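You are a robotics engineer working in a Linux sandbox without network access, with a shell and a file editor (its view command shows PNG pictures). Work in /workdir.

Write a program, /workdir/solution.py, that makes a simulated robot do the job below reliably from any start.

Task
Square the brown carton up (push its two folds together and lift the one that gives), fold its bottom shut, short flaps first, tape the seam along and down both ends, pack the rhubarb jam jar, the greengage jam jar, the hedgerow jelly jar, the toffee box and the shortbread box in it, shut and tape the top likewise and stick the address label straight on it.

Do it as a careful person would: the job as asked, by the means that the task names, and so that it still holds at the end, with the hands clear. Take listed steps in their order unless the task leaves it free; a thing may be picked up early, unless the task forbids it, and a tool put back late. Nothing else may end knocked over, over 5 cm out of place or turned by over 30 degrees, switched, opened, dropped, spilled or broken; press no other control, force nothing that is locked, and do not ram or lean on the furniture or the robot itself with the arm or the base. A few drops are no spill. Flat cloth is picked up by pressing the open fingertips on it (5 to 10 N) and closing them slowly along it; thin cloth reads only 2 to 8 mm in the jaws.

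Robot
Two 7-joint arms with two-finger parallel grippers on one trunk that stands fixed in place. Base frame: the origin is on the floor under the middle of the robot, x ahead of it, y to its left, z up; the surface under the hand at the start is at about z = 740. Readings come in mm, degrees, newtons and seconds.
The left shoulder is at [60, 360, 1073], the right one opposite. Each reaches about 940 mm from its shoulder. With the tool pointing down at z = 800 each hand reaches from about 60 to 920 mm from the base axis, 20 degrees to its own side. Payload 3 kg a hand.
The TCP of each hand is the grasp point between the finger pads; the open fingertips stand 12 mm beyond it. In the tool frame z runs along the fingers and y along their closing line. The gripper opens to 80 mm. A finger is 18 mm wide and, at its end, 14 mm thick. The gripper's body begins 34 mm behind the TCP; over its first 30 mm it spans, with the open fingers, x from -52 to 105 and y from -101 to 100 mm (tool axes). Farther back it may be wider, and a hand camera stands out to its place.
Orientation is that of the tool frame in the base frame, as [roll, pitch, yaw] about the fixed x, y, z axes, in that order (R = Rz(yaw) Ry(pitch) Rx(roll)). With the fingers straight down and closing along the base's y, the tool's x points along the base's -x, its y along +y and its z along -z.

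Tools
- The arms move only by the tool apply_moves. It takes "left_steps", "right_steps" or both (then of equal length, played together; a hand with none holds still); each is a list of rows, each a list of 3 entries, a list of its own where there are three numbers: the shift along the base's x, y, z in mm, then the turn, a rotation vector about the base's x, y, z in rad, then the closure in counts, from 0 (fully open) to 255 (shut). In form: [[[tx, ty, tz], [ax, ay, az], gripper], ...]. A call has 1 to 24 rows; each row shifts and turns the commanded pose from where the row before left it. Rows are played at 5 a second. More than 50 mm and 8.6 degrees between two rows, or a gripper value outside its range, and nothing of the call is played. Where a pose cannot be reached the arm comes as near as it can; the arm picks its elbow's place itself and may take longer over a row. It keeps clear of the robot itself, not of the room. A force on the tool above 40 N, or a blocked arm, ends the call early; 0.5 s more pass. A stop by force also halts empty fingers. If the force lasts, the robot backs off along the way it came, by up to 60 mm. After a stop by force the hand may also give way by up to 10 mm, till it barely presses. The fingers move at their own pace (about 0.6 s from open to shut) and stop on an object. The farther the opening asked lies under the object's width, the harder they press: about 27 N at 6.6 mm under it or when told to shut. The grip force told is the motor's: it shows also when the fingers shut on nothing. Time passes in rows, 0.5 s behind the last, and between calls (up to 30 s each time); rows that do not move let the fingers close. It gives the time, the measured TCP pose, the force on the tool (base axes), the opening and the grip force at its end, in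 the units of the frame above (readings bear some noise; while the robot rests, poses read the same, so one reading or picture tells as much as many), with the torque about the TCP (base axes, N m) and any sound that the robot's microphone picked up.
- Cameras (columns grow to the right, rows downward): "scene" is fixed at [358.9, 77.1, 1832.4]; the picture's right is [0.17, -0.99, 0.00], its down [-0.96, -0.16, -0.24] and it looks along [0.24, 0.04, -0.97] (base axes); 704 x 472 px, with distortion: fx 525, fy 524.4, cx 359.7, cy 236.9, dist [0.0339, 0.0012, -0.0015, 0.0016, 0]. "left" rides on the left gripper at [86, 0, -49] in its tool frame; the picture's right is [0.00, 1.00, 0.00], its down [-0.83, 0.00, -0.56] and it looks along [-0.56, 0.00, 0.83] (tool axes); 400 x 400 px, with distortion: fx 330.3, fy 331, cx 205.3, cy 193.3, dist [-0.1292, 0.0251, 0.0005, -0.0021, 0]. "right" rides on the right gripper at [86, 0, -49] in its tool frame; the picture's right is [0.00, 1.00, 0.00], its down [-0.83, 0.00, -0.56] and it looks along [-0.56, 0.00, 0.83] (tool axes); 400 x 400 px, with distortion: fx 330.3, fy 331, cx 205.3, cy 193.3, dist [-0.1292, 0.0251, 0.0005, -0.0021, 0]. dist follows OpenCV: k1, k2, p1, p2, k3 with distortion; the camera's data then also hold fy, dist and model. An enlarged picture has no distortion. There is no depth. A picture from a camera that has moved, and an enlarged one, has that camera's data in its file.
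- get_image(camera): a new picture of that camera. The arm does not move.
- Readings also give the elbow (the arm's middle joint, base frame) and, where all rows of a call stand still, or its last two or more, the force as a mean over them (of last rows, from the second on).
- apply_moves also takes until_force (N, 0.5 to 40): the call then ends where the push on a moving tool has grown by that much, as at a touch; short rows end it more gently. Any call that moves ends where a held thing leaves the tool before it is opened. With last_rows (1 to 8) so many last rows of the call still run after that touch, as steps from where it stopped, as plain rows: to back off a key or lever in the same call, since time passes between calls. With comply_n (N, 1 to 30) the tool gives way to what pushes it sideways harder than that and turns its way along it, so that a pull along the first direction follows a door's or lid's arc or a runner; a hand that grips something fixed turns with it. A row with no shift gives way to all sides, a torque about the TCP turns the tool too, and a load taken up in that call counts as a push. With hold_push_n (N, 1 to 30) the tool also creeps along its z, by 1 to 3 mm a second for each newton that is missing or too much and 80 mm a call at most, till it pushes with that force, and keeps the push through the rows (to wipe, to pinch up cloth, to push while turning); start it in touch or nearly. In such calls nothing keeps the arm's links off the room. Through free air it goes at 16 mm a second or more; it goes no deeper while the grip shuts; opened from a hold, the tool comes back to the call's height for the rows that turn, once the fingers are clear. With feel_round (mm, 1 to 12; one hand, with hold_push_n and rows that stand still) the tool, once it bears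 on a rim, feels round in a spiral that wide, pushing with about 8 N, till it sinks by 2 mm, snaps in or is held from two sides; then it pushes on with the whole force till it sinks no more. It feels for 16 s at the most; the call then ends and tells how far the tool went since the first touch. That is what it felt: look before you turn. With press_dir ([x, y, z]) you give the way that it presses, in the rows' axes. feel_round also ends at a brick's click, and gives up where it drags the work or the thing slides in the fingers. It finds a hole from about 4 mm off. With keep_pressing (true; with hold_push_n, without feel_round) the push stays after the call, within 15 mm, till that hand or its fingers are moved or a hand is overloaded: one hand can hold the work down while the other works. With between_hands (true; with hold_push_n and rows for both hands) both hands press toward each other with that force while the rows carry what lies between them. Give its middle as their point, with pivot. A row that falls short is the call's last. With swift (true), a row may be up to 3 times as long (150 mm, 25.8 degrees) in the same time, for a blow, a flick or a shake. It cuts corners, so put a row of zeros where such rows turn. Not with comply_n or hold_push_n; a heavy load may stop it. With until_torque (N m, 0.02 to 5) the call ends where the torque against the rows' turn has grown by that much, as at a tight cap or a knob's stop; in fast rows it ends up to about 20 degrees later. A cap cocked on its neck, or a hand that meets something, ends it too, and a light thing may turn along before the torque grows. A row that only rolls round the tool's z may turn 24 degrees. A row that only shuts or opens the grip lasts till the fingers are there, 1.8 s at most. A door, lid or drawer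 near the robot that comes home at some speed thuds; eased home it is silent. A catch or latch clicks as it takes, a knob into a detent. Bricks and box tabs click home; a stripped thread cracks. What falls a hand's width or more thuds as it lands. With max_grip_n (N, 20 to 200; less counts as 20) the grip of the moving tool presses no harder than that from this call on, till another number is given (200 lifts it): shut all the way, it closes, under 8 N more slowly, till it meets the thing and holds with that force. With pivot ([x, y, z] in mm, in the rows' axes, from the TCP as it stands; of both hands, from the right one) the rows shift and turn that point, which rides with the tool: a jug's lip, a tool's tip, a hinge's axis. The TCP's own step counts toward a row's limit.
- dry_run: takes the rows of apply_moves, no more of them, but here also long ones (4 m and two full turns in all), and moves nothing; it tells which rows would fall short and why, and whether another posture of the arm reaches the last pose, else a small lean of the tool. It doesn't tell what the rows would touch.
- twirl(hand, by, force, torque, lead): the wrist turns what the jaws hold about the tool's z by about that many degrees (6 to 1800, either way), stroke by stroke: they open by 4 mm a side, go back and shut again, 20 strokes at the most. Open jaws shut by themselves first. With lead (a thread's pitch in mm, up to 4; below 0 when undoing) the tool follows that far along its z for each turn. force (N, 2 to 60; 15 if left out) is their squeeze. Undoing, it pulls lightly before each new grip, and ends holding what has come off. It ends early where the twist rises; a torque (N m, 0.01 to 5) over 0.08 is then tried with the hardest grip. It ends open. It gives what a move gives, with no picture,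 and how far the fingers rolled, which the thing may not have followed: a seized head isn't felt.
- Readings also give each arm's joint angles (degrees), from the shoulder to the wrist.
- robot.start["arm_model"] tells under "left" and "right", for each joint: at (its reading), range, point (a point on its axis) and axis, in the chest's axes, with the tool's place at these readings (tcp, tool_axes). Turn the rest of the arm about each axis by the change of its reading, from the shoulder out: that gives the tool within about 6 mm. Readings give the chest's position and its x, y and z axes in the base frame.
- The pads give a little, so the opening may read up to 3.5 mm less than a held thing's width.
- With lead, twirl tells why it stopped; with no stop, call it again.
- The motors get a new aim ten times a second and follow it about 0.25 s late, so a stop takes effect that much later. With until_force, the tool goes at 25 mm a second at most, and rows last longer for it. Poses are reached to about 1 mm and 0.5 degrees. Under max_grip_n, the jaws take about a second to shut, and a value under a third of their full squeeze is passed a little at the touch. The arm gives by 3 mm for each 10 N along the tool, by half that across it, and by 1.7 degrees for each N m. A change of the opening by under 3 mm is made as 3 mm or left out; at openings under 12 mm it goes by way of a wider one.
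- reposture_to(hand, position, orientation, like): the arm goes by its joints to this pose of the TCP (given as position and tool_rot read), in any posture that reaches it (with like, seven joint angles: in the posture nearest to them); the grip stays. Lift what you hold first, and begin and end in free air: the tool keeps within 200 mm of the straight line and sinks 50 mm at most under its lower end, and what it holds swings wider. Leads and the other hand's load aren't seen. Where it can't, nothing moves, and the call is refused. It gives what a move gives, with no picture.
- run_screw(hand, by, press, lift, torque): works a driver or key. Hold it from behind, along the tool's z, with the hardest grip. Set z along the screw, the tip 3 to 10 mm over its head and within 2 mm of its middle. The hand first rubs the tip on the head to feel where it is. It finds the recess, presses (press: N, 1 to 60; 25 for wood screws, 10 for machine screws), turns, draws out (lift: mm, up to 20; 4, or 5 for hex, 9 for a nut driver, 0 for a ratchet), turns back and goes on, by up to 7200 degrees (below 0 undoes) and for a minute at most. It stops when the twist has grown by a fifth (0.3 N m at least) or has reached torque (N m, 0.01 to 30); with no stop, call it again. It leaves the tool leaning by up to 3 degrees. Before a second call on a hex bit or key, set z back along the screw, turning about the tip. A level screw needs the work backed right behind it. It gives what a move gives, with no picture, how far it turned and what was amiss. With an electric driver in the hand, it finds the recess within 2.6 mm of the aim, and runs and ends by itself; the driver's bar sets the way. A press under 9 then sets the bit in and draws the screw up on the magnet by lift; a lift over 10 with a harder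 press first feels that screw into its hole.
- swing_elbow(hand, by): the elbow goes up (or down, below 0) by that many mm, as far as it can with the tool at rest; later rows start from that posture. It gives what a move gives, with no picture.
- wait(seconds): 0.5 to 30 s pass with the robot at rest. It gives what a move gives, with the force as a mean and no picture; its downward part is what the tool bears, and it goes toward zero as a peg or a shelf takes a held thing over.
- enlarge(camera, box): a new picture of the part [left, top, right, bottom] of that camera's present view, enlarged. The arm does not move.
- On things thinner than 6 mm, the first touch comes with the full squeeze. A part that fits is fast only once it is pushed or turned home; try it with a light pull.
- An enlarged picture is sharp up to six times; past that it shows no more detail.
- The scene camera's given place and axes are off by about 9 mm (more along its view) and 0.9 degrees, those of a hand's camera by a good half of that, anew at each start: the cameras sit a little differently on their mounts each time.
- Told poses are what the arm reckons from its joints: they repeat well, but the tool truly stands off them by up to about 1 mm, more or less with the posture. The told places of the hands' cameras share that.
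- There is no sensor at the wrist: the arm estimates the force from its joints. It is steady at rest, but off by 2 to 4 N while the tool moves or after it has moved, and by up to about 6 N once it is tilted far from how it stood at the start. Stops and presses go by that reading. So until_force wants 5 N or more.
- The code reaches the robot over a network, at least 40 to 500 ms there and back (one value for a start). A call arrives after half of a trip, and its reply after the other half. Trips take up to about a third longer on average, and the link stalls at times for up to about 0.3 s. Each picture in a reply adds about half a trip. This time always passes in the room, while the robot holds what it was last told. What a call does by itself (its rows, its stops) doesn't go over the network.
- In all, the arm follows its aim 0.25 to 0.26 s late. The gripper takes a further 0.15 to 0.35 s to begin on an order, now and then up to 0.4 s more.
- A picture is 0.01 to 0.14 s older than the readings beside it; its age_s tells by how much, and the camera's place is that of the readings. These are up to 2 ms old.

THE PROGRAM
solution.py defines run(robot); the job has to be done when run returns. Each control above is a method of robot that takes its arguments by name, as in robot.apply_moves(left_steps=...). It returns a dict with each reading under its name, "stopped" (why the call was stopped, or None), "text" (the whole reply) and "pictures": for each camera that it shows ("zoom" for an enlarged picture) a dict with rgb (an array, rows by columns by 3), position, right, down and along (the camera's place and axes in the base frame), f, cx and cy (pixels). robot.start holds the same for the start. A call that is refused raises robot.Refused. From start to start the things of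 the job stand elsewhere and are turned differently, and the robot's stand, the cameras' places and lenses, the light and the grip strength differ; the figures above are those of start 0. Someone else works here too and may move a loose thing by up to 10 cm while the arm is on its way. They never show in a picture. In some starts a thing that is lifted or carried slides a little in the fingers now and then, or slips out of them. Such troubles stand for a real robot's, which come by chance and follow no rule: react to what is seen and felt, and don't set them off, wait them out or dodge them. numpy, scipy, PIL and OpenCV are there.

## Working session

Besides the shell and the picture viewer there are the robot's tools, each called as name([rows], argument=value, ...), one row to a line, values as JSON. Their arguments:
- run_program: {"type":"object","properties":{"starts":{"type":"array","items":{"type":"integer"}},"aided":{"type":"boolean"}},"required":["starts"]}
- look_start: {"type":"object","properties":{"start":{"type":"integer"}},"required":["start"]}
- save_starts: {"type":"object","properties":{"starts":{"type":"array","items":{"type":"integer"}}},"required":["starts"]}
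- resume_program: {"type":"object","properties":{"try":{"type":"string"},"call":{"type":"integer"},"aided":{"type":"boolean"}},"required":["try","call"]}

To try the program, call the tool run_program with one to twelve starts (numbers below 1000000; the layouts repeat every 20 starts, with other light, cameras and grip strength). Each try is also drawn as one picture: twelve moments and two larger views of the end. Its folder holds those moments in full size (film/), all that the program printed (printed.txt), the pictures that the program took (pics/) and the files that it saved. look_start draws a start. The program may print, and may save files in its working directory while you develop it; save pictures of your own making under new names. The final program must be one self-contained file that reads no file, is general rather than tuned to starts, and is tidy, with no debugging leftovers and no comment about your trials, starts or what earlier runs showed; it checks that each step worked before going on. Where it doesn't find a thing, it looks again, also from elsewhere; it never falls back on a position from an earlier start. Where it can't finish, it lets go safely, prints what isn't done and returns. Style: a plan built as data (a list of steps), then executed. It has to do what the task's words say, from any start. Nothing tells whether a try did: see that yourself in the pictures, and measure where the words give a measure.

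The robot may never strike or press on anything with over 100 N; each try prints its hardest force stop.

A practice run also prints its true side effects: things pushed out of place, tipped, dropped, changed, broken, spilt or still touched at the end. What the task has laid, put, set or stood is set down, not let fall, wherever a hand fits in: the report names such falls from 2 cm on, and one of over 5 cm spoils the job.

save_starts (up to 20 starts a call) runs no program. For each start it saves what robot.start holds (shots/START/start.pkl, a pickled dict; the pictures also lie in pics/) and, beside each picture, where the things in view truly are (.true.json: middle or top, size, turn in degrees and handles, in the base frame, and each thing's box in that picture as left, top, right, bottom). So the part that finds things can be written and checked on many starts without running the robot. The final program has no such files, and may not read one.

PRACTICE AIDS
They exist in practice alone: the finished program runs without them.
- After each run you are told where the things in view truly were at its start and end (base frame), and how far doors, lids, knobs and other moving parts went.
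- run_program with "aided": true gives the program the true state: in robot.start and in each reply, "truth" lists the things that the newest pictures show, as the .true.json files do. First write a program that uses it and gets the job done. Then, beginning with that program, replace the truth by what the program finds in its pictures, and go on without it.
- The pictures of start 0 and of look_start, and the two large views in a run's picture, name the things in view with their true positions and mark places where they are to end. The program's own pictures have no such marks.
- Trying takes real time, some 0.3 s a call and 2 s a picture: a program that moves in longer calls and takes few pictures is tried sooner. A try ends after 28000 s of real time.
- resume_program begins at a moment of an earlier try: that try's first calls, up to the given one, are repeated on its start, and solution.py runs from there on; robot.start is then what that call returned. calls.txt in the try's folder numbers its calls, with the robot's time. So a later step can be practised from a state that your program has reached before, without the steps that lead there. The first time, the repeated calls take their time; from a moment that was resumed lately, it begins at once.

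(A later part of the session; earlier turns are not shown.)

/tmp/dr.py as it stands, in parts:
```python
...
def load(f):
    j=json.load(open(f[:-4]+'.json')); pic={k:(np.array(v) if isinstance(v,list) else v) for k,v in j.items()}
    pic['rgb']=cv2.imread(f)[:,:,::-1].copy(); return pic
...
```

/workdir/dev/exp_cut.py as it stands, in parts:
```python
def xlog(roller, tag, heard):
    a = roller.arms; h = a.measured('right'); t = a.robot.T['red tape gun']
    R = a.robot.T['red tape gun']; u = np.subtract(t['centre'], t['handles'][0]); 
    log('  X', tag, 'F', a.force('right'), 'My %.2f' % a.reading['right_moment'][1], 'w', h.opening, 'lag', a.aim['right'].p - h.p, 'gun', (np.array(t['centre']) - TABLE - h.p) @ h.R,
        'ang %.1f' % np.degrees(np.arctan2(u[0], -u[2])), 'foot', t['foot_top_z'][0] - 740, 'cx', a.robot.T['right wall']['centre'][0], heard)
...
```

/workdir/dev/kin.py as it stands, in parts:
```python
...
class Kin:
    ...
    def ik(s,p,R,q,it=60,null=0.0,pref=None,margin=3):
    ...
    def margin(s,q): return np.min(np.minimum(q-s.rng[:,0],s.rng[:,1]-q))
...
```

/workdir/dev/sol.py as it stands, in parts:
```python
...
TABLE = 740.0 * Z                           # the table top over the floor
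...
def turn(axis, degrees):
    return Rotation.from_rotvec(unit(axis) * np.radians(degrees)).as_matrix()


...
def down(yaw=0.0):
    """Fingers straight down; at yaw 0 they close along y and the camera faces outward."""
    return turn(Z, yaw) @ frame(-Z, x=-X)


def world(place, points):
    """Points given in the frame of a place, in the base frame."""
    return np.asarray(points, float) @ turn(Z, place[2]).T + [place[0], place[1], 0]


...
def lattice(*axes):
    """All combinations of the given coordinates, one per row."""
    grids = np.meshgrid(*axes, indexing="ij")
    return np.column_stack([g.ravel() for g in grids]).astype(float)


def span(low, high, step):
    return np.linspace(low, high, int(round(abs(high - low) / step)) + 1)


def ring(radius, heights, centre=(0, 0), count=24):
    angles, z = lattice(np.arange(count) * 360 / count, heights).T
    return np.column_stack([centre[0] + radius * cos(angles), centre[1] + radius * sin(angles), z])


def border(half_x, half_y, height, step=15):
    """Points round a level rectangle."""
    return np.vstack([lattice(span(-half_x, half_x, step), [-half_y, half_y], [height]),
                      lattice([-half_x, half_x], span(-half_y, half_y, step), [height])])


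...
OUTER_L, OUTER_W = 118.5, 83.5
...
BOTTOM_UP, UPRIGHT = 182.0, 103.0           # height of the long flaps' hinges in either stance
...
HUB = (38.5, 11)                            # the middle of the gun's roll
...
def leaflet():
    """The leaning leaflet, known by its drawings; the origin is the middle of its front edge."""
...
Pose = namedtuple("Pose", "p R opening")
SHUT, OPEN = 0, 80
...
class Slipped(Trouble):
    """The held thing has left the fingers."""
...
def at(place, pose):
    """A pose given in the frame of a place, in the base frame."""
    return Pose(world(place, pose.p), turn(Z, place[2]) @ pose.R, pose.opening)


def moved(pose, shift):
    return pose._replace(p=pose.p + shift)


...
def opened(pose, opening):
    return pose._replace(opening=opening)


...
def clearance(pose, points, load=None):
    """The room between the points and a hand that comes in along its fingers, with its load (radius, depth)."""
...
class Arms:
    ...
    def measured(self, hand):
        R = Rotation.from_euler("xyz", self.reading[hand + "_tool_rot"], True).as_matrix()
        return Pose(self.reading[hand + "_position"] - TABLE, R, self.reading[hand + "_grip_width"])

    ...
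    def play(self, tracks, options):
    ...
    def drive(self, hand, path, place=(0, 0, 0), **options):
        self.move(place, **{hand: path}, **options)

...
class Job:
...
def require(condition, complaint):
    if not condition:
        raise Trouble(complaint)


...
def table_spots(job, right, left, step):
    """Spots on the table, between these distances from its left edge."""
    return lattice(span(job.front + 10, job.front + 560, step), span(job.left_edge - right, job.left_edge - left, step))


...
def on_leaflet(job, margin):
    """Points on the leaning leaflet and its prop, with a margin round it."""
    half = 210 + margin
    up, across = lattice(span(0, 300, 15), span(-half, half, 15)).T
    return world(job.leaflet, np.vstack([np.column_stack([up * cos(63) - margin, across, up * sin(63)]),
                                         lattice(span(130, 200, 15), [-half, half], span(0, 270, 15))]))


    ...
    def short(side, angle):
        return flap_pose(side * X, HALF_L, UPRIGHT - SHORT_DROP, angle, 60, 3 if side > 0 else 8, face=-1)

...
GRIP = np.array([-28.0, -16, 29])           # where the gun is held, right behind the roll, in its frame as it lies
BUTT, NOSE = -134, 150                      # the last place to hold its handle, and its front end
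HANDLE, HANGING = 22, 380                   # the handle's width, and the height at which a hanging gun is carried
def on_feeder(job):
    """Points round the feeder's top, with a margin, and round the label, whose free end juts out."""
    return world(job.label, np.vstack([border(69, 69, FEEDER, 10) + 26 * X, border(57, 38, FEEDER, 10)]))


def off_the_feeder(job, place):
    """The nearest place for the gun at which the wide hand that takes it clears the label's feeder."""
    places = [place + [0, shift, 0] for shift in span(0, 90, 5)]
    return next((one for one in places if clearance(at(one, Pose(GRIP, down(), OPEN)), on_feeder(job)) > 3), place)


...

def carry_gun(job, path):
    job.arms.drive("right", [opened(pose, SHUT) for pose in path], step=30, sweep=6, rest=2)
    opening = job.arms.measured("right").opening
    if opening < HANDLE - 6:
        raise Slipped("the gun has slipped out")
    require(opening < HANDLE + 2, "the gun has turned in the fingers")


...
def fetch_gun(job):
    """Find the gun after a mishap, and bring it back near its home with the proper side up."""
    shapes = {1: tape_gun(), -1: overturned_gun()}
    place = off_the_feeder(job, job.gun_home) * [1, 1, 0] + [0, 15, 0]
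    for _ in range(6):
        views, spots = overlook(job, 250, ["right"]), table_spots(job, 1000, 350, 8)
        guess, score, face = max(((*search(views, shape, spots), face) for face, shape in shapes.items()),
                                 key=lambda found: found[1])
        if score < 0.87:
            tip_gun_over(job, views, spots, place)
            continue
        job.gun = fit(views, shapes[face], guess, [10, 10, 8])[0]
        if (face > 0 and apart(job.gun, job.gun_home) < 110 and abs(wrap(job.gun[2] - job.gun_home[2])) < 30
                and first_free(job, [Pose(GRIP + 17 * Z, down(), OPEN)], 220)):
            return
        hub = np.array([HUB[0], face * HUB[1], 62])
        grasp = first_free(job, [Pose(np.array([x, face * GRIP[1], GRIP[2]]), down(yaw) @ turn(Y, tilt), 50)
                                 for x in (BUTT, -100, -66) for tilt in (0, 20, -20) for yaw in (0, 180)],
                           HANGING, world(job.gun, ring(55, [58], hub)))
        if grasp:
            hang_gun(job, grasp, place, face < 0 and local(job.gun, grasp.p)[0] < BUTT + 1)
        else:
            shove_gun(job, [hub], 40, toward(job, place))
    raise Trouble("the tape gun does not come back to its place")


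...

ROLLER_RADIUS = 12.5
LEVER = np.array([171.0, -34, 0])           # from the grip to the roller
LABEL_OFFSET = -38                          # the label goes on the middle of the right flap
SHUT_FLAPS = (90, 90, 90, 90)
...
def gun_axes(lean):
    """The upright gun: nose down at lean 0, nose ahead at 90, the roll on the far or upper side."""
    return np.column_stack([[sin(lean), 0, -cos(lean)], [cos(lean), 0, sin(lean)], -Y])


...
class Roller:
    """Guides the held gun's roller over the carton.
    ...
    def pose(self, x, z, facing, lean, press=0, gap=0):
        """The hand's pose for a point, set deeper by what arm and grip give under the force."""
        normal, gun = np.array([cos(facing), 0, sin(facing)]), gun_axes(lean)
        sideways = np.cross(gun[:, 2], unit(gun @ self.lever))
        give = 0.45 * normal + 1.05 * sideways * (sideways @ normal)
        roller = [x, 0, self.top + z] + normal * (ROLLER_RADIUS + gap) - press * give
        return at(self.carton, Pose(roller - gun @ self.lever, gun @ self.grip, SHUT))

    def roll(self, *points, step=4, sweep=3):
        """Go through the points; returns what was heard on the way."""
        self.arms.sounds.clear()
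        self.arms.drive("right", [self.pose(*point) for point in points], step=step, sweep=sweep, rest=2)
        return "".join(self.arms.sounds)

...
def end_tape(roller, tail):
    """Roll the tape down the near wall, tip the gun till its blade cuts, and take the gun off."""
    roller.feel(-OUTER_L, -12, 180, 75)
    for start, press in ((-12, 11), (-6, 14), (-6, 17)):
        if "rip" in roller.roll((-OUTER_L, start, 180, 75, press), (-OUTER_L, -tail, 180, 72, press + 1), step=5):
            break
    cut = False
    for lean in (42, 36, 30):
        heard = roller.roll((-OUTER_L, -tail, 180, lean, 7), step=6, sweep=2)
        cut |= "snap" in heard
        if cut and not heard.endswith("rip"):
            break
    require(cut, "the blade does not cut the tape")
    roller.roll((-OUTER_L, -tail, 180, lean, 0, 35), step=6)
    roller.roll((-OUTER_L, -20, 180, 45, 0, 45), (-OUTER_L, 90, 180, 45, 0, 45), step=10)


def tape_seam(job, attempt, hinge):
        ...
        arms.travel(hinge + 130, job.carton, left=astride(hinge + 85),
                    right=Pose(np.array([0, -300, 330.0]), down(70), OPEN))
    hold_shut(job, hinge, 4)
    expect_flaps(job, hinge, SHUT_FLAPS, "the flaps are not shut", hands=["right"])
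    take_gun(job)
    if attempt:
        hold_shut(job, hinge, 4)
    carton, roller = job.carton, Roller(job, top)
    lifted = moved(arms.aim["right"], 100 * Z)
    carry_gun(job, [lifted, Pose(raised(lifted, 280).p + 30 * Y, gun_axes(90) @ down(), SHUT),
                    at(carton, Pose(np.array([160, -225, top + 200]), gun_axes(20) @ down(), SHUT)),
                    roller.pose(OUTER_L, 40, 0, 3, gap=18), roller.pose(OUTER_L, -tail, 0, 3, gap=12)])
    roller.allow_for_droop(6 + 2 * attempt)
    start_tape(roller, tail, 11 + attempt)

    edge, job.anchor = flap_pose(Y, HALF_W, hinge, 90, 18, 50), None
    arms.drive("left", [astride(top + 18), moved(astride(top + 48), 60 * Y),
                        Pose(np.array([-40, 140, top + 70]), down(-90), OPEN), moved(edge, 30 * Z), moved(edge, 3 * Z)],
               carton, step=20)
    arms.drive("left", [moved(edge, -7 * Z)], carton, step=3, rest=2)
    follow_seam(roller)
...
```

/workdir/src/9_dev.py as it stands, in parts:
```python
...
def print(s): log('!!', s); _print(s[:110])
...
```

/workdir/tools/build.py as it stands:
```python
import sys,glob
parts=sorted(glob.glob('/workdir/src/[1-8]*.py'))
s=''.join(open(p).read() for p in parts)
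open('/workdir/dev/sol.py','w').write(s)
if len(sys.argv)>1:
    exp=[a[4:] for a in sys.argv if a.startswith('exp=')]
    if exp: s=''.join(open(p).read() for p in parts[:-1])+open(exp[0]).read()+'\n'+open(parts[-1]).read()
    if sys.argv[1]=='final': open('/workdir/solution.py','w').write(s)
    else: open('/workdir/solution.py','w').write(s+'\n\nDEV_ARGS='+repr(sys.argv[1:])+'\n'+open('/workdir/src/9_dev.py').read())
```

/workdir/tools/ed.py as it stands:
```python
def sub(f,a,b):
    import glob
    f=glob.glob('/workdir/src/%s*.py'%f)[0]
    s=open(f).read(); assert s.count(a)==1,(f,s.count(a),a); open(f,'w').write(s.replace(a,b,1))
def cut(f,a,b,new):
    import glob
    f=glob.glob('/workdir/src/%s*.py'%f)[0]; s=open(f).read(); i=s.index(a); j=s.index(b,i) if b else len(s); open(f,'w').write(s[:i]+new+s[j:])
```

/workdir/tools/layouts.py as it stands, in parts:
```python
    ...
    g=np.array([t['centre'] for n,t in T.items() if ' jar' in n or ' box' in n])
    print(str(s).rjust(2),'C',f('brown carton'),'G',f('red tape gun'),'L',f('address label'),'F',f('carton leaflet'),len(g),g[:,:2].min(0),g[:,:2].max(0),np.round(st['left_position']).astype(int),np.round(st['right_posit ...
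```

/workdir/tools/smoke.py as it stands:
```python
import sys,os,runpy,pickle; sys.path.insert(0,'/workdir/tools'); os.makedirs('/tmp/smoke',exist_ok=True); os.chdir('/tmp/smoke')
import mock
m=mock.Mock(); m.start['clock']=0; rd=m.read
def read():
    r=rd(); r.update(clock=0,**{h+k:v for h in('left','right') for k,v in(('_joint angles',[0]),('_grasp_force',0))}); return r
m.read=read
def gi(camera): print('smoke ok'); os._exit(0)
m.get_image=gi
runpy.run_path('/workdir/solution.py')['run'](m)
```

```bash
cd /workdir; python3 - <<'E'
import sys; sys.path.insert(0,'tools')
from ed import *
cut('70', '''    for start, press in ((-12, 11), (-6, 14), (-6, 17)):''', '''    roller.roll((-OUTER_L, -20, 180, 45, 0, 45)''', '''    for start, press in ((-12, 11), (-6, 14), (-6, 17)):
        if "rip" in roller.roll((-OUTER_L, start, 180, 75, press), (-OUTER_L, -tail, 180, 72, press + 1), step=5):
            break
    require(any(roller.roll((-OUTER_L, -tail, 180, 56, push), (-OUTER_L, -tail, 180, 38, push + 1), step=6, sweep=2)
                .endswith("snap") for push in press + np.array([1, 4, 7])), "the blade does not cut the tape")
    roller.roll((-OUTER_L, -tail, 180, 38, 0, 35), step=6)
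''')
sub('70', '''def carry_gun(job, path):
    job.arms.drive("right", [opened(pose, SHUT) for pose in path], step=30, sweep=6, rest=2)
    opening = job.arms.measured("right").opening
    if opening < HANDLE - 6:
        raise Slipped("the gun has slipped out")
    require(opening < HANDLE + 2, "the gun has turned in the fingers")
''', '''def round_the_nose(start, end):
    """A way between two poses on which the gun turns round its nose, so that a fall would be short."""
    nose, way, poses = down().T @ LEVER, Rotation.from_matrix(end.R @ start.R.T).as_rotvec(), []
    for part in span(0, 1, 1 / 6):
        R = Rotation.from_rotvec(way * part).as_matrix() @ start.R
        poses.append(Pose((start.p + start.R @ nose) * (1 - part) + (end.p + end.R @ nose) * part - R @ nose, R, SHUT))
    return poses


def carry_gun(job, path, play=6):
    """Carry the gun along the path; a handle that has turned in the fingers spreads them, by no more than the play."""
    job.arms.drive("right", [opened(pose, SHUT) for pose in path], step=30, sweep=6.5, rest=2)
    opening = job.arms.measured("right").opening
    if opening < HANDLE - 6:
        raise Slipped("the gun has slipped out")
    require(opening < HANDLE + play, "the gun has turned in the fingers")
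''')
sub('70', '''ROLLER_RADIUS = 12.5
LEVER = np.array([171.0, -34, 0])           # from the grip to the roller
''', '''ROLLER_RADIUS = 12.5
''')
sub('70', '''BUTT, NOSE = -134, 150 ''', '''LEVER = np.array([171.0, -34, 0])           # from the grip to the roller
BUTT, NOSE = -134, 150 ''')
cut('70', '''    lifted = moved(arms.aim["right"], 100 * Z)''', '''    roller.allow_for_droop''', '''    ready = roller.pose(OUTER_L, -tail, 0, 3, gap=22)
    abreast = moved(ready, turn(Z, carton[2]) @ [0, -190, 0])
    upright = round_the_nose(moved(arms.aim["right"], 30 * Z), moved(abreast, (56 + tail - top) * Z))
    carry_gun(job, [*upright, abreast, ready, roller.pose(OUTER_L, -tail, 0, 3, gap=12)], 2)
''')
E
grep -n "def cut" -A8 tools/ed.py; sed -n '/^def end_tape/,/^def withdraw_gun/p' src/70_tape.py
cat > /tmp/swing2.py <<'E'
import sys, json, glob, types, pickle
sys.path.insert(0,'/workdir/dev')
from sol import *
import kin
np.set_printoptions(precision=0,suppress=True,linewidth=200)
hull=np.vstack([ring(12.5,[2,56],(143,-50),12), ring(55,[4,55],HUB,24), lattice([-152,-21],[-26.5,-5.5],[12,46]), lattice([-45,60],[-30,10],[0]), lattice([134],[-24],[2,56]), lattice(span(60,140,20),[-35,-55],[0,30])])
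for S in range(20):
    T={}
    for f in glob.glob(f'/workdir/data/{S}/*.pkl'):
        d=pickle.load(open(f,'rb'))
        t=d[1] if isinstance(d,tuple) else d
        if 'survey' in f or 'truth' in f: T.update(t if isinstance(t,dict) else {x['name']:x for x in t})
    g,l,lf=T['red tape gun'],T['address label'],T['carton leaflet']
    job=types.SimpleNamespace(label=np.array([*l['centre'][:2],l['yaw']+90]))
    lp=np.array([*lf['centre'][:2],lf['yaw']+90]); job.leaflet=np.array([*world(lp,-105*X)[:2],lp[2]])
    job.gun=off_the_feeder(job,np.array([*g['centre'][:2],g['yaw']]))
    start=at(job.gun,Pose(GRIP,down(),OPEN))
    y=g['centre'][1]+424; xc=max(np.clip(job.leaflet[0]-245,500,540), l['centre'][0]-285+114); yc=max(min(y+25,110),g['centre'][1]+300)
    job.carton=carton=np.array([xc,yc,0]); job.arms=None
    top,tail=UPRIGHT+2,47; roller=Roller(job,top)
    ready = roller.pose(OUTER_L, -tail, 0, 3, gap=22)
    abreast = moved(ready, turn(Z, carton[2]) @ [0, -190, 0])
    path=[start,*round_the_nose(moved(start, 30 * Z), moved(abreast, (56 + tail - top) * Z)),abreast,ready]
    dense=[path[0]]
    for a,b in zip(path,path[1:]):
        rv=Rotation.from_matrix(b.R@a.R.T).as_rotvec(); n=int(np.ceil(max(np.linalg.norm(b.p-a.p)/15,np.degrees(np.linalg.norm(rv))/4)))
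        dense+=[Pose(a.p+(b.p-a.p)*k,Rotation.from_rotvec(rv*k).as_matrix()@a.R,22) for k in np.arange(1,n+1)/n]
    K=kin.K['right']; q,_=K.ik(dense[0].p+TABLE,dense[0].R,[0,20,0,135,0,25,0]); qs=[q]; errs=[]
    feed=np.vstack([on_feeder(job)*[1,1,h] for h in (1,.6,.3)]); leaf=on_leaflet(job,0)
    cart=world((xc,yc,0),np.vstack([border(OUTER_L,OUTER_W,h) for h in (20,60,100,140,184)]))
    hc=[];gc=[];lo=[];lc=[];cc=[];hl=[]
    for p in dense[1:]:
        q,e=K.ik(p.p+TABLE,p.R,q); qs.append(q); errs.append(e)
        pts=(hull-GRIP)@down()@p.R.T+p.p
        hc.append(clearance(p,on_feeder(job))); gc.append(cKDTree(feed).query(pts)[0].min()); lo.append(pts[:,2].min())
        lc.append(cKDTree(leaf).query(pts)[0].min()); cc.append(cKDTree(cart).query(pts)[0].min()); hl.append(clearance(p,leaf))
    qs=np.array(qs)
    print(S,job.gun,carton[:2],'hand-feeder %.0f gun-feeder %.0f low %.0f..%.0f leaf %.0f hand-leaf %.0f cart %.0f err %.1f dq %.0f'%(min(hc[3:]),min(gc),min(lo[2:]),max(lo),min(lc),min(hl),min(cc[:-14]),max(errs),np.abs(np.diff(qs,axis=0)).max()), 'q6min %.0f'%qs[:,5].min(), 'margin %.0f'%min(K.margin(q) for q in qs))
E
python3 tools/build.py; python3 /tmp/swing2.py
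```

```text
5:def cut(f,a,b,new):
6-    import glob
7-    f=glob.glob('/workdir/src/%s*.py'%f)[0]; s=open(f).read(); i=s.index(a); j=s.index(b,i) if b else len(s); open(f,'w').write(s[:i]+new+s[j:])
def end_tape(roller, tail):
    """Roll the tape down the near wall, tip the gun till its blade cuts, and take the gun off."""
    roller.feel(-OUTER_L, -12, 180, 75)
    for start, press in ((-12, 11), (-6, 14), (-6, 17)):
        if "rip" in roller.roll((-OUTER_L, start, 180, 75, press), (-OUTER_L, -tail, 180, 72, press + 1), step=5):
            break
    require(any(roller.roll((-OUTER_L, -tail, 180, 56, push), (-OUTER_L, -tail, 180, 38, push + 1), step=6, sweep=2)
                .endswith("snap") for push in press + np.array([1, 4, 7])), "the blade does not cut the tape")
    roller.roll((-OUTER_L, -tail, 180, 38, 0, 35), step=6)
    roller.roll((-OUTER_L, -20, 180, 45, 0, 45), (-OUTER_L, 90, 180, 45, 0, 45), step=10)


def tape_seam(job, attempt, hinge):
    """Tape the far end, the seam and the near end, while the left hand holds the carton wherever the gun is not."""
    arms, top, tail = job.arms, hinge + CARD / 2, TAILS[hinge]
    if not job.anchor:
        locate_carton(job, standing_carton(hinge, SHUT_FLAPS))
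        arms.travel(hinge + 130, job.carton, left=astride(hinge + 85),
                    right=Pose(np.array([0, -300, 330.0]), down(70), OPEN))
    hold_shut(job, hinge, 4)
    expect_flaps(job, hinge, SHUT_FLAPS, "the flaps are not shut", hands=["right"])
    take_gun(job)
    if attempt:
        hold_shut(job, hinge, 4)
    carton, roller = job.carton, Roller(job, top)
    ready = roller.pose(OUTER_L, -tail, 0, 3, gap=22)
    abreast = moved(ready, turn(Z, carton[2]) @ [0, -190, 0])
    upright = round_the_nose(moved(arms.aim["right"], 30 * Z), moved(abreast, (56 + tail - top) * Z))
    carry_gun(job, [*upright, abreast, ready, roller.pose(OUTER_L, -tail, 0, 3, gap=12)], 2)
    roller.allow_for_droop(6 + 2 * attempt)
    start_tape(roller, tail, 11 + attempt)

    edge, job.anchor = flap_pose(Y, HALF_W, hinge, 90, 18, 50), None
    arms.drive("left", [astride(top + 18), moved(astride(top + 48), 60 * Y),
                        Pose(np.array([-40, 140, top + 70]), down(-90), OPEN), moved(edge, 30 * Z), moved(edge, 3 * Z)],
               carton, step=20)
    arms.drive("left", [moved(edge, -7 * Z)], carton, step=3, rest=2)
    follow_seam(roller)

    arms.drive("left", [moved(edge, 35 * Z), astride(top + 40, 70, 70), astride(top + 4, 70, 70)], carton, step=20)
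    arms.drive("left", [astride(top - 10, 70, 70)], carton, step=3, rest=2)
    end_tape(roller, tail)
    arms.drive("left", [astride(top + 50, 70, 70), Pose(np.array([0, 260, top + 160]), down(-45), OPEN)],
               carton, step=20)


def withdraw_gun(job):
0 [ 688. -204.   -2.] [564. 110.] hand-feeder 22 gun-feeder 30 low 28..46 leaf 121 hand-leaf 114 cart 69 err 0.0 dq 3 q6min 30 margin 38
1 [ 544. -177.   17.] [532. 113.] hand-feeder 23 gun-feeder 91 low 28..46 leaf 44 hand-leaf 40 cart 40 err 0.0 dq 4 q6min 17 margin 35
2 [ 619. -358.    5.] [540.  76.] hand-feeder 20 gun-feeder 43 low 28..46 leaf 139 hand-leaf 115 cart 81 err 0.0 dq 4 q6min 21 margin 44
3 [ 615. -311.   -1.] [540. 110.] hand-feeder 25 gun-feeder 26 low 28..46 leaf 87 hand-leaf 74 cart 81 err 0.0 dq 3 q6min 21 margin 43
4 [ 572. -259.    3.] [532. 110.] hand-feeder 19 gun-feeder 37 low 28..46 leaf 24 hand-leaf 27 cart 81 err 0.0 dq 4 q6min 17 margin 36
5 [ 526. -284.   -2.] [526. 110.] hand-feeder 25 gun-feeder 66 low 28..46 leaf 51 hand-leaf 48 cart 81 err 0.0 dq 4 q6min 12 margin 26
6 [ 569. -258.    5.] [540. 110.] hand-feeder 21 gun-feeder 43 low 28..46 leaf 100 hand-leaf 83 cart 81 err 0.0 dq 4 q6min 17 margin 35
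7 [ 575. -231.    0.] [521. 110.] hand-feeder 27 gun-feeder 69 low 28..46 leaf 40 hand-leaf 40 cart 77 err 0.0 dq 4 q6min 18 margin 37
8 [ 566. -272.    6.] [530. 110.] hand-feeder 21 gun-feeder 82 low 28..46 leaf 38 hand-leaf 34 cart 81 err 0.0 dq 4 q6min 16 margin 35
9 [ 593. -257.  -13.] [533. 110.] hand-feeder 44 gun-feeder 75 low 28..46 leaf 50 hand-leaf 47 cart 81 err 0.0 dq 3 q6min 19 margin 40
10 [ 601. -367.    1.] [540.  82.] hand-feeder 21 gun-feeder 25 low 28..46 leaf 77 hand-leaf 62 cart 81 err 0.0 dq 4 q6min 19 margin 40
11 [ 619. -208.    5.] [540. 110.] hand-feeder 21 gun-feeder 43 low 28..46 leaf 145 hand-leaf 115 cart 68 err 0.0 dq 3 q6min 23 margin 43
12 [ 544. -312.    0.] [506. 110.] hand-feeder 21 gun-feeder 34 low 28..46 leaf 51 hand-leaf 46 cart 81 err 0.0 dq 4 q6min 13 margin 29
13 [ 537. -332.    1.] [500. 107.] hand-feeder 32 gun-feeder 73 low 28..46 leaf 36 hand-leaf 36 cart 81 err 0.0 dq 4 q6min 13 margin 28
14 [ 503. -299.    8.] [523. 110.] hand-feeder 24 gun-feeder 57 low 28..46 leaf 52 hand-leaf 34 cart 81 err 0.0 dq 5 q6min 10 margin 22Traceback (most recent call last):
  File "/tmp/swing2.py", line 13, in <module>
    g,l,lf=T['red tape gun'],T['address label'],T['carton leaflet']
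           ~^^^^^^^^^^^^^^^^
KeyError: 'red tape gun'
```

```bash
cd /workdir; python3 - <<'E'
import sys; sys.path.insert(0,'tools')
from ed import *
sub('70', 'gap=22)', 'gap=18)')
sub('70', '''table_spots(job, 1000, 350, 8)''', '''table_spots(job, 1000, 350, 8) - [48, 0]''')
E
cat > dev/exp_deep.py <<'E'
_feel = Roller.feel
def feel(self, x, z, facing, lean):
    _feel(self, x, z, facing, lean)
    import os
    if facing == 180 and os.getcwd().endswith('102'): self.lever -= 4 * (X @ gun_axes(75))
Roller.feel = feel
E
python3 tools/build.py; timeout 200 python3 -u tools/smoke.py | tail -3; python3 tools/build.py tries=3 exp=dev/exp_deep.py
```

```text
       ~~~~~~~~~~~~~~~~~~~~~~~~~~~~~~~~~~~~~~~~^^^
IndexError: list index out of range
```

run_program(starts=[102,103,106,84], aided=true)

```text
start 102: the program ran to its end; ended at 1309 s after 498 calls; force stops 0; side effects: none; picture: runs/092_start102/film.png
truly, at the start (base frame, mm): brown carton middle [595.0, -5.0, 742.0], turned -90.0 degrees; rhubarb jam jar middle [456.0, 200.0, 771.0], turned -66.0 degrees; brown carton inside top [550.0, -5.0, 823.0], turned -90.0 degrees; greengage jam jar middle [794.0, 251.0, 771.0], turned 114.0 degrees; hedgerow jelly jar middle [548.0, 253.0, 771.0], turned -152.0 degrees; toffee box middle [800.0, 90.0, 770.0], turned 20.0 degrees; shortbread box middle [628.0, 288.0, 767.0], turned 106.0 degrees; address label middle [685.0, -520.0, 815.0], turned -90.0 degrees; brown carton back wall middle [595.0, -165.0, 751.0], turned to 178.0 degrees (shut 90.0, open 0.0); brown carton back bottom flap middle [504.0, -165.0, 751.0], turned to 0.0 degrees (shut 90.0, open 0.0); brown carton back top flap middle [686.0, -165.0, 751.0], turned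 to 0.0 degrees (shut 90.0, open 0.0); brown carton front bottom flap middle [504.0, -5.0, 742.0], turned to 0.0 degrees (shut 90.0, open 0.0); brown carton left wall middle [595.0, 30.0, 748.0], turned to 2.0 degrees (shut 90.0, open 0.0); brown carton left bottom flap middle [508.0, 30.0, 748.0], turned to 0.0 degrees (shut 90.0, open 0.0); brown carton front top flap middle [686.0, -5.0, 742.0], turned to 0.0 degrees (shut 90.0, open 0.0); brown carton left top flap middle [682.0, 30.0, 748.0], turned to 0.0 degrees (shut 90.0, open 0.0)
truly, at the end (base frame, mm): brown carton middle [541.0, 151.0, 792.0], turned 0.0 degrees; address label middle [544.0, 32.0, 845.0], turned -90.0 degrees; red tape gun middle [619.0, -372.0, 769.0], turned 5.0 degrees; brown carton front top flap middle [542.0, 111.0, 843.0], turned to 90.2 degrees (shut 90.0, open 0.0); brown carton left top flap middle [468.0, 70.0, 839.0], turned to 90.0 degrees (shut 90.0, open 0.0); label feeder middle [711.0, -520.0, 777.0], turned -90.0 degrees
truly, parts that move: brown carton back wall turns from 90 (shut) to 0 (open) degrees: 178 at the start, 49.6 to 178 on the way, 91.4 at the end; brown carton back bottom flap turns from 90 (shut) to 0 (open) degrees: 0 at the start, 0 to 90.3 on the way, 90 at the end; brown carton back top flap turns from 90 (shut) to 0 (open) degrees: 0 at the start, -139.4 to 90.3 on the way, 90.2 at the end; brown carton front bottom flap turns from 90 (shut) to 0 (open) degrees: 0 at the start, 0 to 90.3 on the way, 90 at the end; brown carton left wall turns from 90 (shut) to 0 (open) degrees: 2 at the start, 2 to 130.4 on the way, 88.6 at the end; brown carton left bottom flap turns from 90 (shut) to 0 (open) degrees: 0 at the start, 0 to 141.9 on the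 way, 89.7 at the end; brown carton front top flap turns from 90 (shut) to 0 (open) degrees: 0 at the start, -139 to 90.3 on the way, 90.2 at the end; brown carton left top flap turns from 90 (shut) to 0 (open) degrees: 0 at the start, -25.5 to 107.6 on the way, 90 at the end
clear the work spot: the hedgerow jelly jar is not between the fingers
The carton is packed, taped and labelled.

start 103: the program ran to its end; ended at 1307 s after 476 calls; force stops 0; side effects: none; picture: runs/092_start103/film.png
truly, at the start (base frame, mm): brown carton middle [604.0, 57.0, 742.0], turned -76.0 degrees; rhubarb jam jar middle [482.0, 299.0, 771.0], turned -50.0 degrees; brown carton inside top [560.0, 46.0, 823.0], turned -76.0 degrees; greengage jam jar middle [597.0, 236.0, 771.0], turned 162.0 degrees; hedgerow jelly jar middle [454.0, 211.0, 771.0], turned 11.0 degrees; toffee box middle [644.0, 324.0, 770.0], turned 15.0 degrees; shortbread box middle [739.0, 379.0, 767.0], turned -131.0 degrees; address label middle [685.0, -470.0, 815.0], turned -90.0 degrees; brown carton back bottom flap middle [554.0, -120.0, 751.0], turned to 0.0 degrees (shut 90.0, open 0.0); brown carton back wall middle [642.0, -98.0, 751.0], turned to 178.0 degrees (shut 90.0, open 0.0); red tape gun middle [615.0, -311.0, 769.0], turned -1.0 degrees; brown carton left wall middle [595.0, 91.0, 748.0], turned to 2.0 degrees (shut 90.0, open 0.0); brown carton back top flap middle [731.0, -76.0, 751.0], turned to 0.0 degrees (shut 90.0, open 0.0); brown carton left top flap middle [680.0, 112.0, 748.0], turned to 0.0 degrees (shut 90.0, open 0.0); brown carton left bottom flap middle [510.0, 70.0, 748.0], turned to 0.0 degrees (shut 90.0, open 0.0); brown carton front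 top flap middle [692.0, 79.0, 742.0], turned to 0.0 degrees (shut 90.0, open 0.0)
truly, at the end (base frame, mm): brown carton middle [543.0, 184.0, 792.0], turned 1.0 degrees; address label middle [549.0, 65.0, 845.0], turned -89.0 degrees; brown carton front top flap middle [544.0, 143.0, 843.0], turned to 90.2 degrees (shut 90.0, open 0.0); brown carton left top flap middle [469.0, 102.0, 839.0], turned to 89.9 degrees (shut 90.0, open 0.0); red tape gun middle [620.0, -310.0, 769.0], turned -1.0 degrees; label feeder middle [711.0, -470.0, 777.0], turned -90.0 degrees; brown carton left wall middle [429.0, 101.0, 792.0], turned to 89.0 degrees (shut 90.0, open 0.0); brown carton right top flap middle [622.0, 102.0, 839.0], turned to 89.9 degrees (shut 90.0, open 0.0); brown carton back top flap middle [547.0, 61.0, 843.0], turned to 90.2 degrees (shut 90.0, open 0.0)
truly, parts that move: brown carton back bottom flap turns from 90 (shut) to 0 (open) degrees: 0 at the start, 0 to 90.3 on the way, 90 at the end; brown carton back wall turns from 90 (shut) to 0 (open) degrees: 178 at the start, 50.1 to 178 on the way, 91 at the end; brown carton left wall turns from 90 (shut) to 0 (open) degrees: 2 at the start, 2 to 129.9 on the way, 89 at the end; brown carton back top flap turns from 90 (shut) to 0 (open) degrees: 0 at the start, -138.5 to 90.3 on the way, 90.2 at the end; brown carton left top flap turns from 90 (shut) to 0 (open) degrees: 0 at the start, -25.1 to 104.4 on the way, 89.9 at the end; brown carton left bottom flap turns from 90 (shut) to 0 (open) degrees: 0 at the start, 0 to 139.7 on the way, 89.7 at the end; brown carton front top flap turns from 90 (shut) to 0 (open) degrees: 0 at the start, -138.6 to 90.3 on the way, 90.2 at the end; brown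 carton front bottom flap turns from 90 (shut) to 0 (open) degrees: 0 at the start, 0 to 90.3 on the way, 90 at the end
pack the toffee box: stopped in row 2 (left hand): the force on the tool changed by as much as was asked
The carton is packed, taped and labelled.

start 106: the program ran to its end; ended at 1940 s after 794 calls; force stops 1, the hardest at 40 N; side effects: none; picture: runs/092_start106/film.png
truly, at the start (base frame, mm): brown carton middle [545.0, 95.0, 742.0], turned -90.0 degrees; rhubarb jam jar middle [406.0, 291.0, 771.0], turned -134.0 degrees; brown carton inside top [500.0, 95.0, 823.0], turned -90.0 degrees; greengage jam jar middle [404.0, 392.0, 771.0], turned 61.0 degrees; hedgerow jelly jar middle [760.0, 238.0, 771.0], turned -156.0 degrees; toffee box middle [713.0, 130.0, 770.0], turned -89.0 degrees; shortbread box middle [609.0, 351.0, 767.0], turned -179.0 degrees; address label middle [635.0, -420.0, 815.0], turned -90.0 degrees; brown carton back top flap middle [636.0, -65.0, 751.0], turned to 0.0 degrees (shut 90.0, open 0.0); brown carton back wall middle [545.0, -65.0, 751.0], turned to 178.0 degrees (shut 90.0, open 0.0); red tape gun middle [569.0, -273.0, 769.0], turned 5.0 degrees; brown carton back bottom flap middle [454.0, -65.0, 751.0], turned to 0.0 degrees (shut 90.0, open 0.0); brown carton left wall middle [545.0, 130.0, 748.0], turned to 2.0 degrees (shut 90.0, open 0.0); brown carton left bottom flap middle [458.0, 130.0, 748.0], turned to 0.0 degrees (shut 90.0, open 0.0); brown carton front top flap middle [636.0, 95.0, 742.0], turned to 0.0 degrees (shut 90.0, open 0.0); brown carton left top flap middle [632.0, 130.0, 748.0], turned to 0.0 degrees (shut 90.0, open 0.0)
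truly, at the end (base frame, mm): brown carton middle [540.0, 184.0, 792.0], turned -1.0 degrees; address label middle [542.0, 63.0, 845.0], turned -91.0 degrees; brown carton front top flap middle [539.0, 143.0, 843.0], turned to 90.2 degrees (shut 90.0, open 0.0); red tape gun middle [573.0, -275.0, 769.0], turned 5.0 degrees; label feeder middle [661.0, -420.0, 777.0], turned -90.0 degrees; brown carton left top flap middle [465.0, 105.0, 839.0], turned to 90.0 degrees (shut 90.0, open 0.0); brown carton left wall middle [424.0, 104.0, 792.0], turned to 87.9 degrees (shut 90.0, open 0.0); brown carton right top flap middle [617.0, 98.0, 839.0], turned to 90.0 degrees (shut 90.0, open 0.0); brown carton back top flap middle [543.0, 61.0, 843.0], turned to 90.2 degrees (shut 90.0, open 0.0)
truly, parts that move: brown carton back top flap turns from 90 (shut) to 0 (open) degrees: 0 at the start, -138.8 to 90.3 on the way, 90.2 at the end; brown carton back wall turns from 90 (shut) to 0 (open) degrees: 178 at the start, 49.5 to 178 on the way, 92.1 at the end; brown carton back bottom flap turns from 90 (shut) to 0 (open) degrees: 0 at the start, 0 to 90.3 on the way, 90 at the end; brown carton left wall turns from 90 (shut) to 0 (open) degrees: 2 at the start, 2 to 130.5 on the way, 87.9 at the end; brown carton left bottom flap turns from 90 (shut) to 0 (open) degrees: 0 at the start, 0 to 142.8 on the way, 89.7 at the end; brown carton front top flap turns from 90 (shut) to 0 (open) degrees: 0 at the start, -139 to 90.3 on the way, 90.2 at the end; brown carton left top flap turns from 90 (shut) to 0 (open) degrees: 0 at the start, -25.1 to 107.9 on the way, 90 at the end; brown carton front bottom flap turns from 90 (shut) to 0 (open) degrees: 0 at the start, 0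 to 90.3 on the way, 90 at the end
clear the work spot: stopped in row 6 (left hand): the held thing left the tool
square the carton up: stopped in row 13 (right hand): the force on the tool passed its limit at 40 N (the read
tape the bottom: stopped in row 5 (right hand): the held thing left the tool
tape the bottom: stopped in row 16 (right hand): the held thing left the tool
tape the bottom: the tape does not take on the far end
check the top tape: the tape does not run the whole way
tape the top: the gun has turned in the fingers
tape the top: stopped in row 5 (right hand): the held thing left the tool
put the tape gun back: stopped in row 23 (right hand): the held thing left the tool
The carton is packed, taped and labelled.

start 84: the program ran to its end; ended at 1309 s after 493 calls; force stops 1, the hardest at 40 N; side effects: none; picture: runs/092_start84/film.png
truly, at the start (base frame, mm): brown carton middle [516.0, 91.0, 742.0], turned -96.0 degrees; rhubarb jam jar middle [542.0, 274.0, 771.0], turned -104.0 degrees; brown carton inside top [472.0, 96.0, 823.0], turned -96.0 degrees; greengage jam jar middle [466.0, 291.0, 771.0], turned -173.0 degrees; hedgerow jelly jar middle [782.0, 313.0, 771.0], turned -8.0 degrees; toffee box middle [758.0, 397.0, 770.0], turned -68.0 degrees; shortbread box middle [668.0, 318.0, 767.0], turned -9.0 degrees; address label middle [635.0, -420.0, 815.0], turned -90.0 degrees; red tape gun middle [572.0, -269.0, 769.0], turned 3.0 degrees; brown carton back top flap middle [590.0, -78.0, 751.0], turned to 0.0 degrees (shut 90.0, open 0.0); brown carton right top flap middle [582.0, -112.0, 745.0], turned to -0.0 degrees (shut 90.0, open 0.0); brown carton back wall middle [499.0, -68.0, 751.0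], turned to 178.0 degrees (shut 90.0, open 0.0); brown carton right wall middle [495.0, -103.0, 745.0], turned to 2.0 degrees (shut 90.0, open 0.0); brown carton left bottom flap middle [433.0, 135.0, 748.0], turned to 0.0 degrees (shut 90.0, open 0.0); brown carton left wall middle [520.0, 126.0, 748.0], turned to 2.0 degrees (shut 90.0, open 0.0); brown carton left top flap middle [607.0, 116.0, 748.0], turned to 0.0 degrees (shut 90.0, open 0.0)
truly, at the end (base frame, mm): brown carton middle [545.0, 189.0, 792.0], turned 0.0 degrees; address label middle [546.0, 69.0, 845.0], turned -89.0 degrees; brown carton front top flap middle [545.0, 148.0, 843.0], turned to 90.2 degrees (shut 90.0, open 0.0); red tape gun middle [573.0, -270.0, 769.0], turned 3.0 degrees; label feeder middle [661.0, -420.0, 777.0], turned -90.0 degrees; brown carton left top flap middle [471.0, 108.0, 839.0], turned to 90.0 degrees (shut 90.0, open 0.0); brown carton left wall middle [430.0, 107.0, 792.0], turned to 88.5 degrees (shut 90.0, open 0.0); brown carton right top flap middle [623.0, 107.0, 839.0], turned to 90.0 degrees (shut 90.0, open 0.0); brown carton back top flap middle [549.0, 66.0, 843.0], turned to 90.2 degrees (shut 90.0, open 0.0)
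truly, parts that move: brown carton back top flap turns from 90 (shut) to 0 (open) degrees: 0 at the start, -138.1 to 90.3 on the way, 90.2 at the end; brown carton right top flap turns from 90 (shut) to 0 (open) degrees: -0 at the start, -25.2 to 107.4 on the way, 90 at the end; brown carton back wall turns from 90 (shut) to 0 (open) degrees: 178 at the start, 49.1 to 178 on the way, 91.5 at the end; brown carton right wall turns from 90 (shut) to 0 (open) degrees: 2 at the start, 2 to 130.9 on the way, 88.5 at the end; brown carton left bottom flap turns from 90 (shut) to 0 (open) degrees: 0 at the start, 0 to 143.4 on the way, 89.7 at the end; brown carton left wall turns from 90 (shut) to 0 (open) degrees: 2 at the start, 2 to 130.9 on the way, 88.5 at the end; brown carton left top flap turns from 90 (shut) to 0 (open) degrees: 0 at the start, -25.1 to 107.6 on the way, 90 at the end; brown carton front bottom flap turns from 90 (shut) to 0 (open) degrees: 0 at the start, 0 to 90.3 on the way, 90 at the end
square the carton up: stopped in row 13 (right hand): the force on the tool passed its limit at 40 N (the read
The carton is packed, taped and labelled.
```

```bash
cd /workdir; for s in 102 103 84 106; do echo == $s; grep -E "end_tape|genexpr" runs/092_start$s/log.txt | grep -v "^   " | sed -E "s/ q[-0-9,]+//; s/\((5[0-9]+,[0-9]+),[0-9]+ (y[-0-9.]+) t[0-9]+\)[^[]*/\1 \2 /; s/, 'stops so far[^]]*//; s/\['stops.*//" | cut -c1-150; done
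```

```text
== 102
232 end_tape:1725 appl |r 272,88,222 F-4,-0,-4 w24g21 <red  -32,14,2 t90> 548,158 y179.0 ['heard: rip'] 
233 <genexpr>:1727 appl |r 353,86,290 F-7,-1,0 w25g22 <red  -32,12,2 t90> 548,158 y179.0 ['heard: snap'] 
234 end_tape:1729 appl |r 303,87,283 F2,-2,-4 w25g21 <red  -32,12,2 t90> 548,158 y179.0 
235 end_tape:1730 appl |r 275,88,418 F1,-1,-4 w25g21 <red  -32,11,2 t90> 548,158 y179.0 
442 end_tape:1725 appl |r 267,66,148 F-4,-2,-3 w23g21 <red  -31,15,1 t90> 542,151 y1.0 ['heard: rip, snap, rip'] 
443 <genexpr>:1727 appl |r 351,68,218 F-4,-0,-3 w24g21 <red  -33,13,0 t90> 542,151 y1.0 ['heard: snap'] 
444 end_tape:1729 appl |r 299,67,213 F1,-1,-3 w24g21 <red  -33,13,-0 t90> 542,151 y1.0 
445 end_tape:1730 appl |r 270,67,339 F2,-1,-4 w24g21 <red  -33,13,0 t90> 542,151 y1.0 
== 103
214 end_tape:1725 appl |r 264,118,219 F-6,1,-4 w22g22 <red  -29,17,1 t90> 546,191 y179.0 ['heard: rip'] 
215 <genexpr>:1727 appl |r 346,117,291 F-8,-0,-1 w23g22 <red  -31,13,0 t89> 546,191 y179.0 ['heard: snap'] 
216 end_tape:1729 appl |r 296,118,285 F2,0,-5 w23g22 <red  -31,14,-0 t89> 546,191 y179.0 
217 end_tape:1730 appl |r 268,119,418 F0,-0,-6 w23g22 <red  -31,14,1 t90> 546,191 y179.0 
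426 end_tape:1725 appl |r 269,99,146 F-7,-0,-5 w22g22 <red  -30,17,-0 t90> 546,185 y1.0 ['heard: rip, rip'] 
427 <genexpr>:1727 appl |r 352,101,217 F-4,-1,-8 w24g22 <red  -32,14,0 t90> 546,185 y1.0 ['heard: snap, rip, snap'] 
428 end_tape:1729 appl |r 302,100,211 F1,-0,-7 w24g22 <red  -32,14,0 t90> 546,185 y1.0 
429 end_tape:1730 appl |r 273,99,338 F0,-1,-6 w24g22 <red  -32,14,0 t90> 546,185 y1.0 
== 84
234 end_tape:1725 appl |r 261,119,220 F-7,-2,-8 w22g42 <red  -32,18,-0 t90> 546,191 y-180.0 ['heard: rip'] 
235 <genexpr>:1727 appl |r 342,117,290 F-8,-2,-8 w23g42 <red  -32,16,-1 t89> 546,192 y-180.0 ['heard: snap'] 
236 end_tape:1729 appl |r 295,117,285 F-0,-2,-11 w22g42 <red  -32,17,-0 t89> 546,192 y-180.0 
237 end_tape:1730 appl |r 266,117,418 F-0,-2,-9 w22g42 <red  -32,18,-1 t89> 546,192 y-180.0 
437 end_tape:1725 appl |r 267,103,146 F-8,-2,-7 w22g42 <red  -29,17,1 t90> 545,190 y1.0 ['heard: rip'] 
438 <genexpr>:1727 appl |r 349,105,217 F-9,-2,-8 w23g42 <red  -30,16,1 t90> 546,190 y1.0 ['heard: snap'] 
439 end_tape:1729 appl |r 301,103,212 F1,-4,-9 w22g42 <red  -30,17,1 t90> 546,190 y1.0 
440 end_tape:1730 appl |r 273,102,339 F0,-2,-8 w22g43 <red  -30,18,1 t90> 546,190 y1.0 
== 106
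356 end_tape:1725 appl |r 266,121,220 F-5,1,-1 w23g20 <red  -32,15,5 t90> 547,190 y180.0 ['heard: rip'] 
357 <genexpr>:1727 appl |r 347,119,289 F-7,2,3 w24g20 <red  -32,13,4 t90> 547,190 y180.0 ['heard: snap'] 
358 end_tape:1729 appl |r 297,120,283 F-1,1,-0 w24g20 <red  -32,13,5 t90> 547,190 y180.0 
359 end_tape:1730 appl |r 268,121,417 F-0,2,-1 w24g20 <red  -32,14,4 t90> 547,191 y180.0 
567 end_tape:1725 appl |r 262,103,150 F-4,1,0 w23g20 <red  -33,16,2 t90> 541,185 y-1.0 ['heard: rip'] 
568 <genexpr>:1727 appl |r 346,103,220 F-5,2,-1 w24g20 <red  -34,14,3 t90> 541,185 y-1.0 ['heard: snap'] 
569 end_tape:1729 appl |r 295,103,215 F0,2,1 w24g21 <red  -34,14,3 t90> 541,185 y-1.0 
570 end_tape:1730 appl |r 266,103,341 F-0,1,-1 w24g20 <red  -34,15,3 t90> 541,185 y-1.0 
710 end_tape:1725 appl |r 264,101,149 F-5,2,1 w23g20 <red  -33,16,3 t90> 542,184 y-1.0 ['heard: rip'] 
711 <genexpr>:1727 appl |r 348,102,220 F-4,1,-0 w24g20 <red  -34,13,3 t90> 542,184 y-1.0 ['heard: snap, rip, snap'] 
712 end_tape:1729 appl |r 298,102,215 F-1,1,0 w24g20 <red  -35,14,2 t90> 542,184 y-1.0 
713 end_tape:1730 appl |r 269,101,341 F-1,2,0 w24g20 <red  -35,14,2 t90> 542,184 y-1.0 
```

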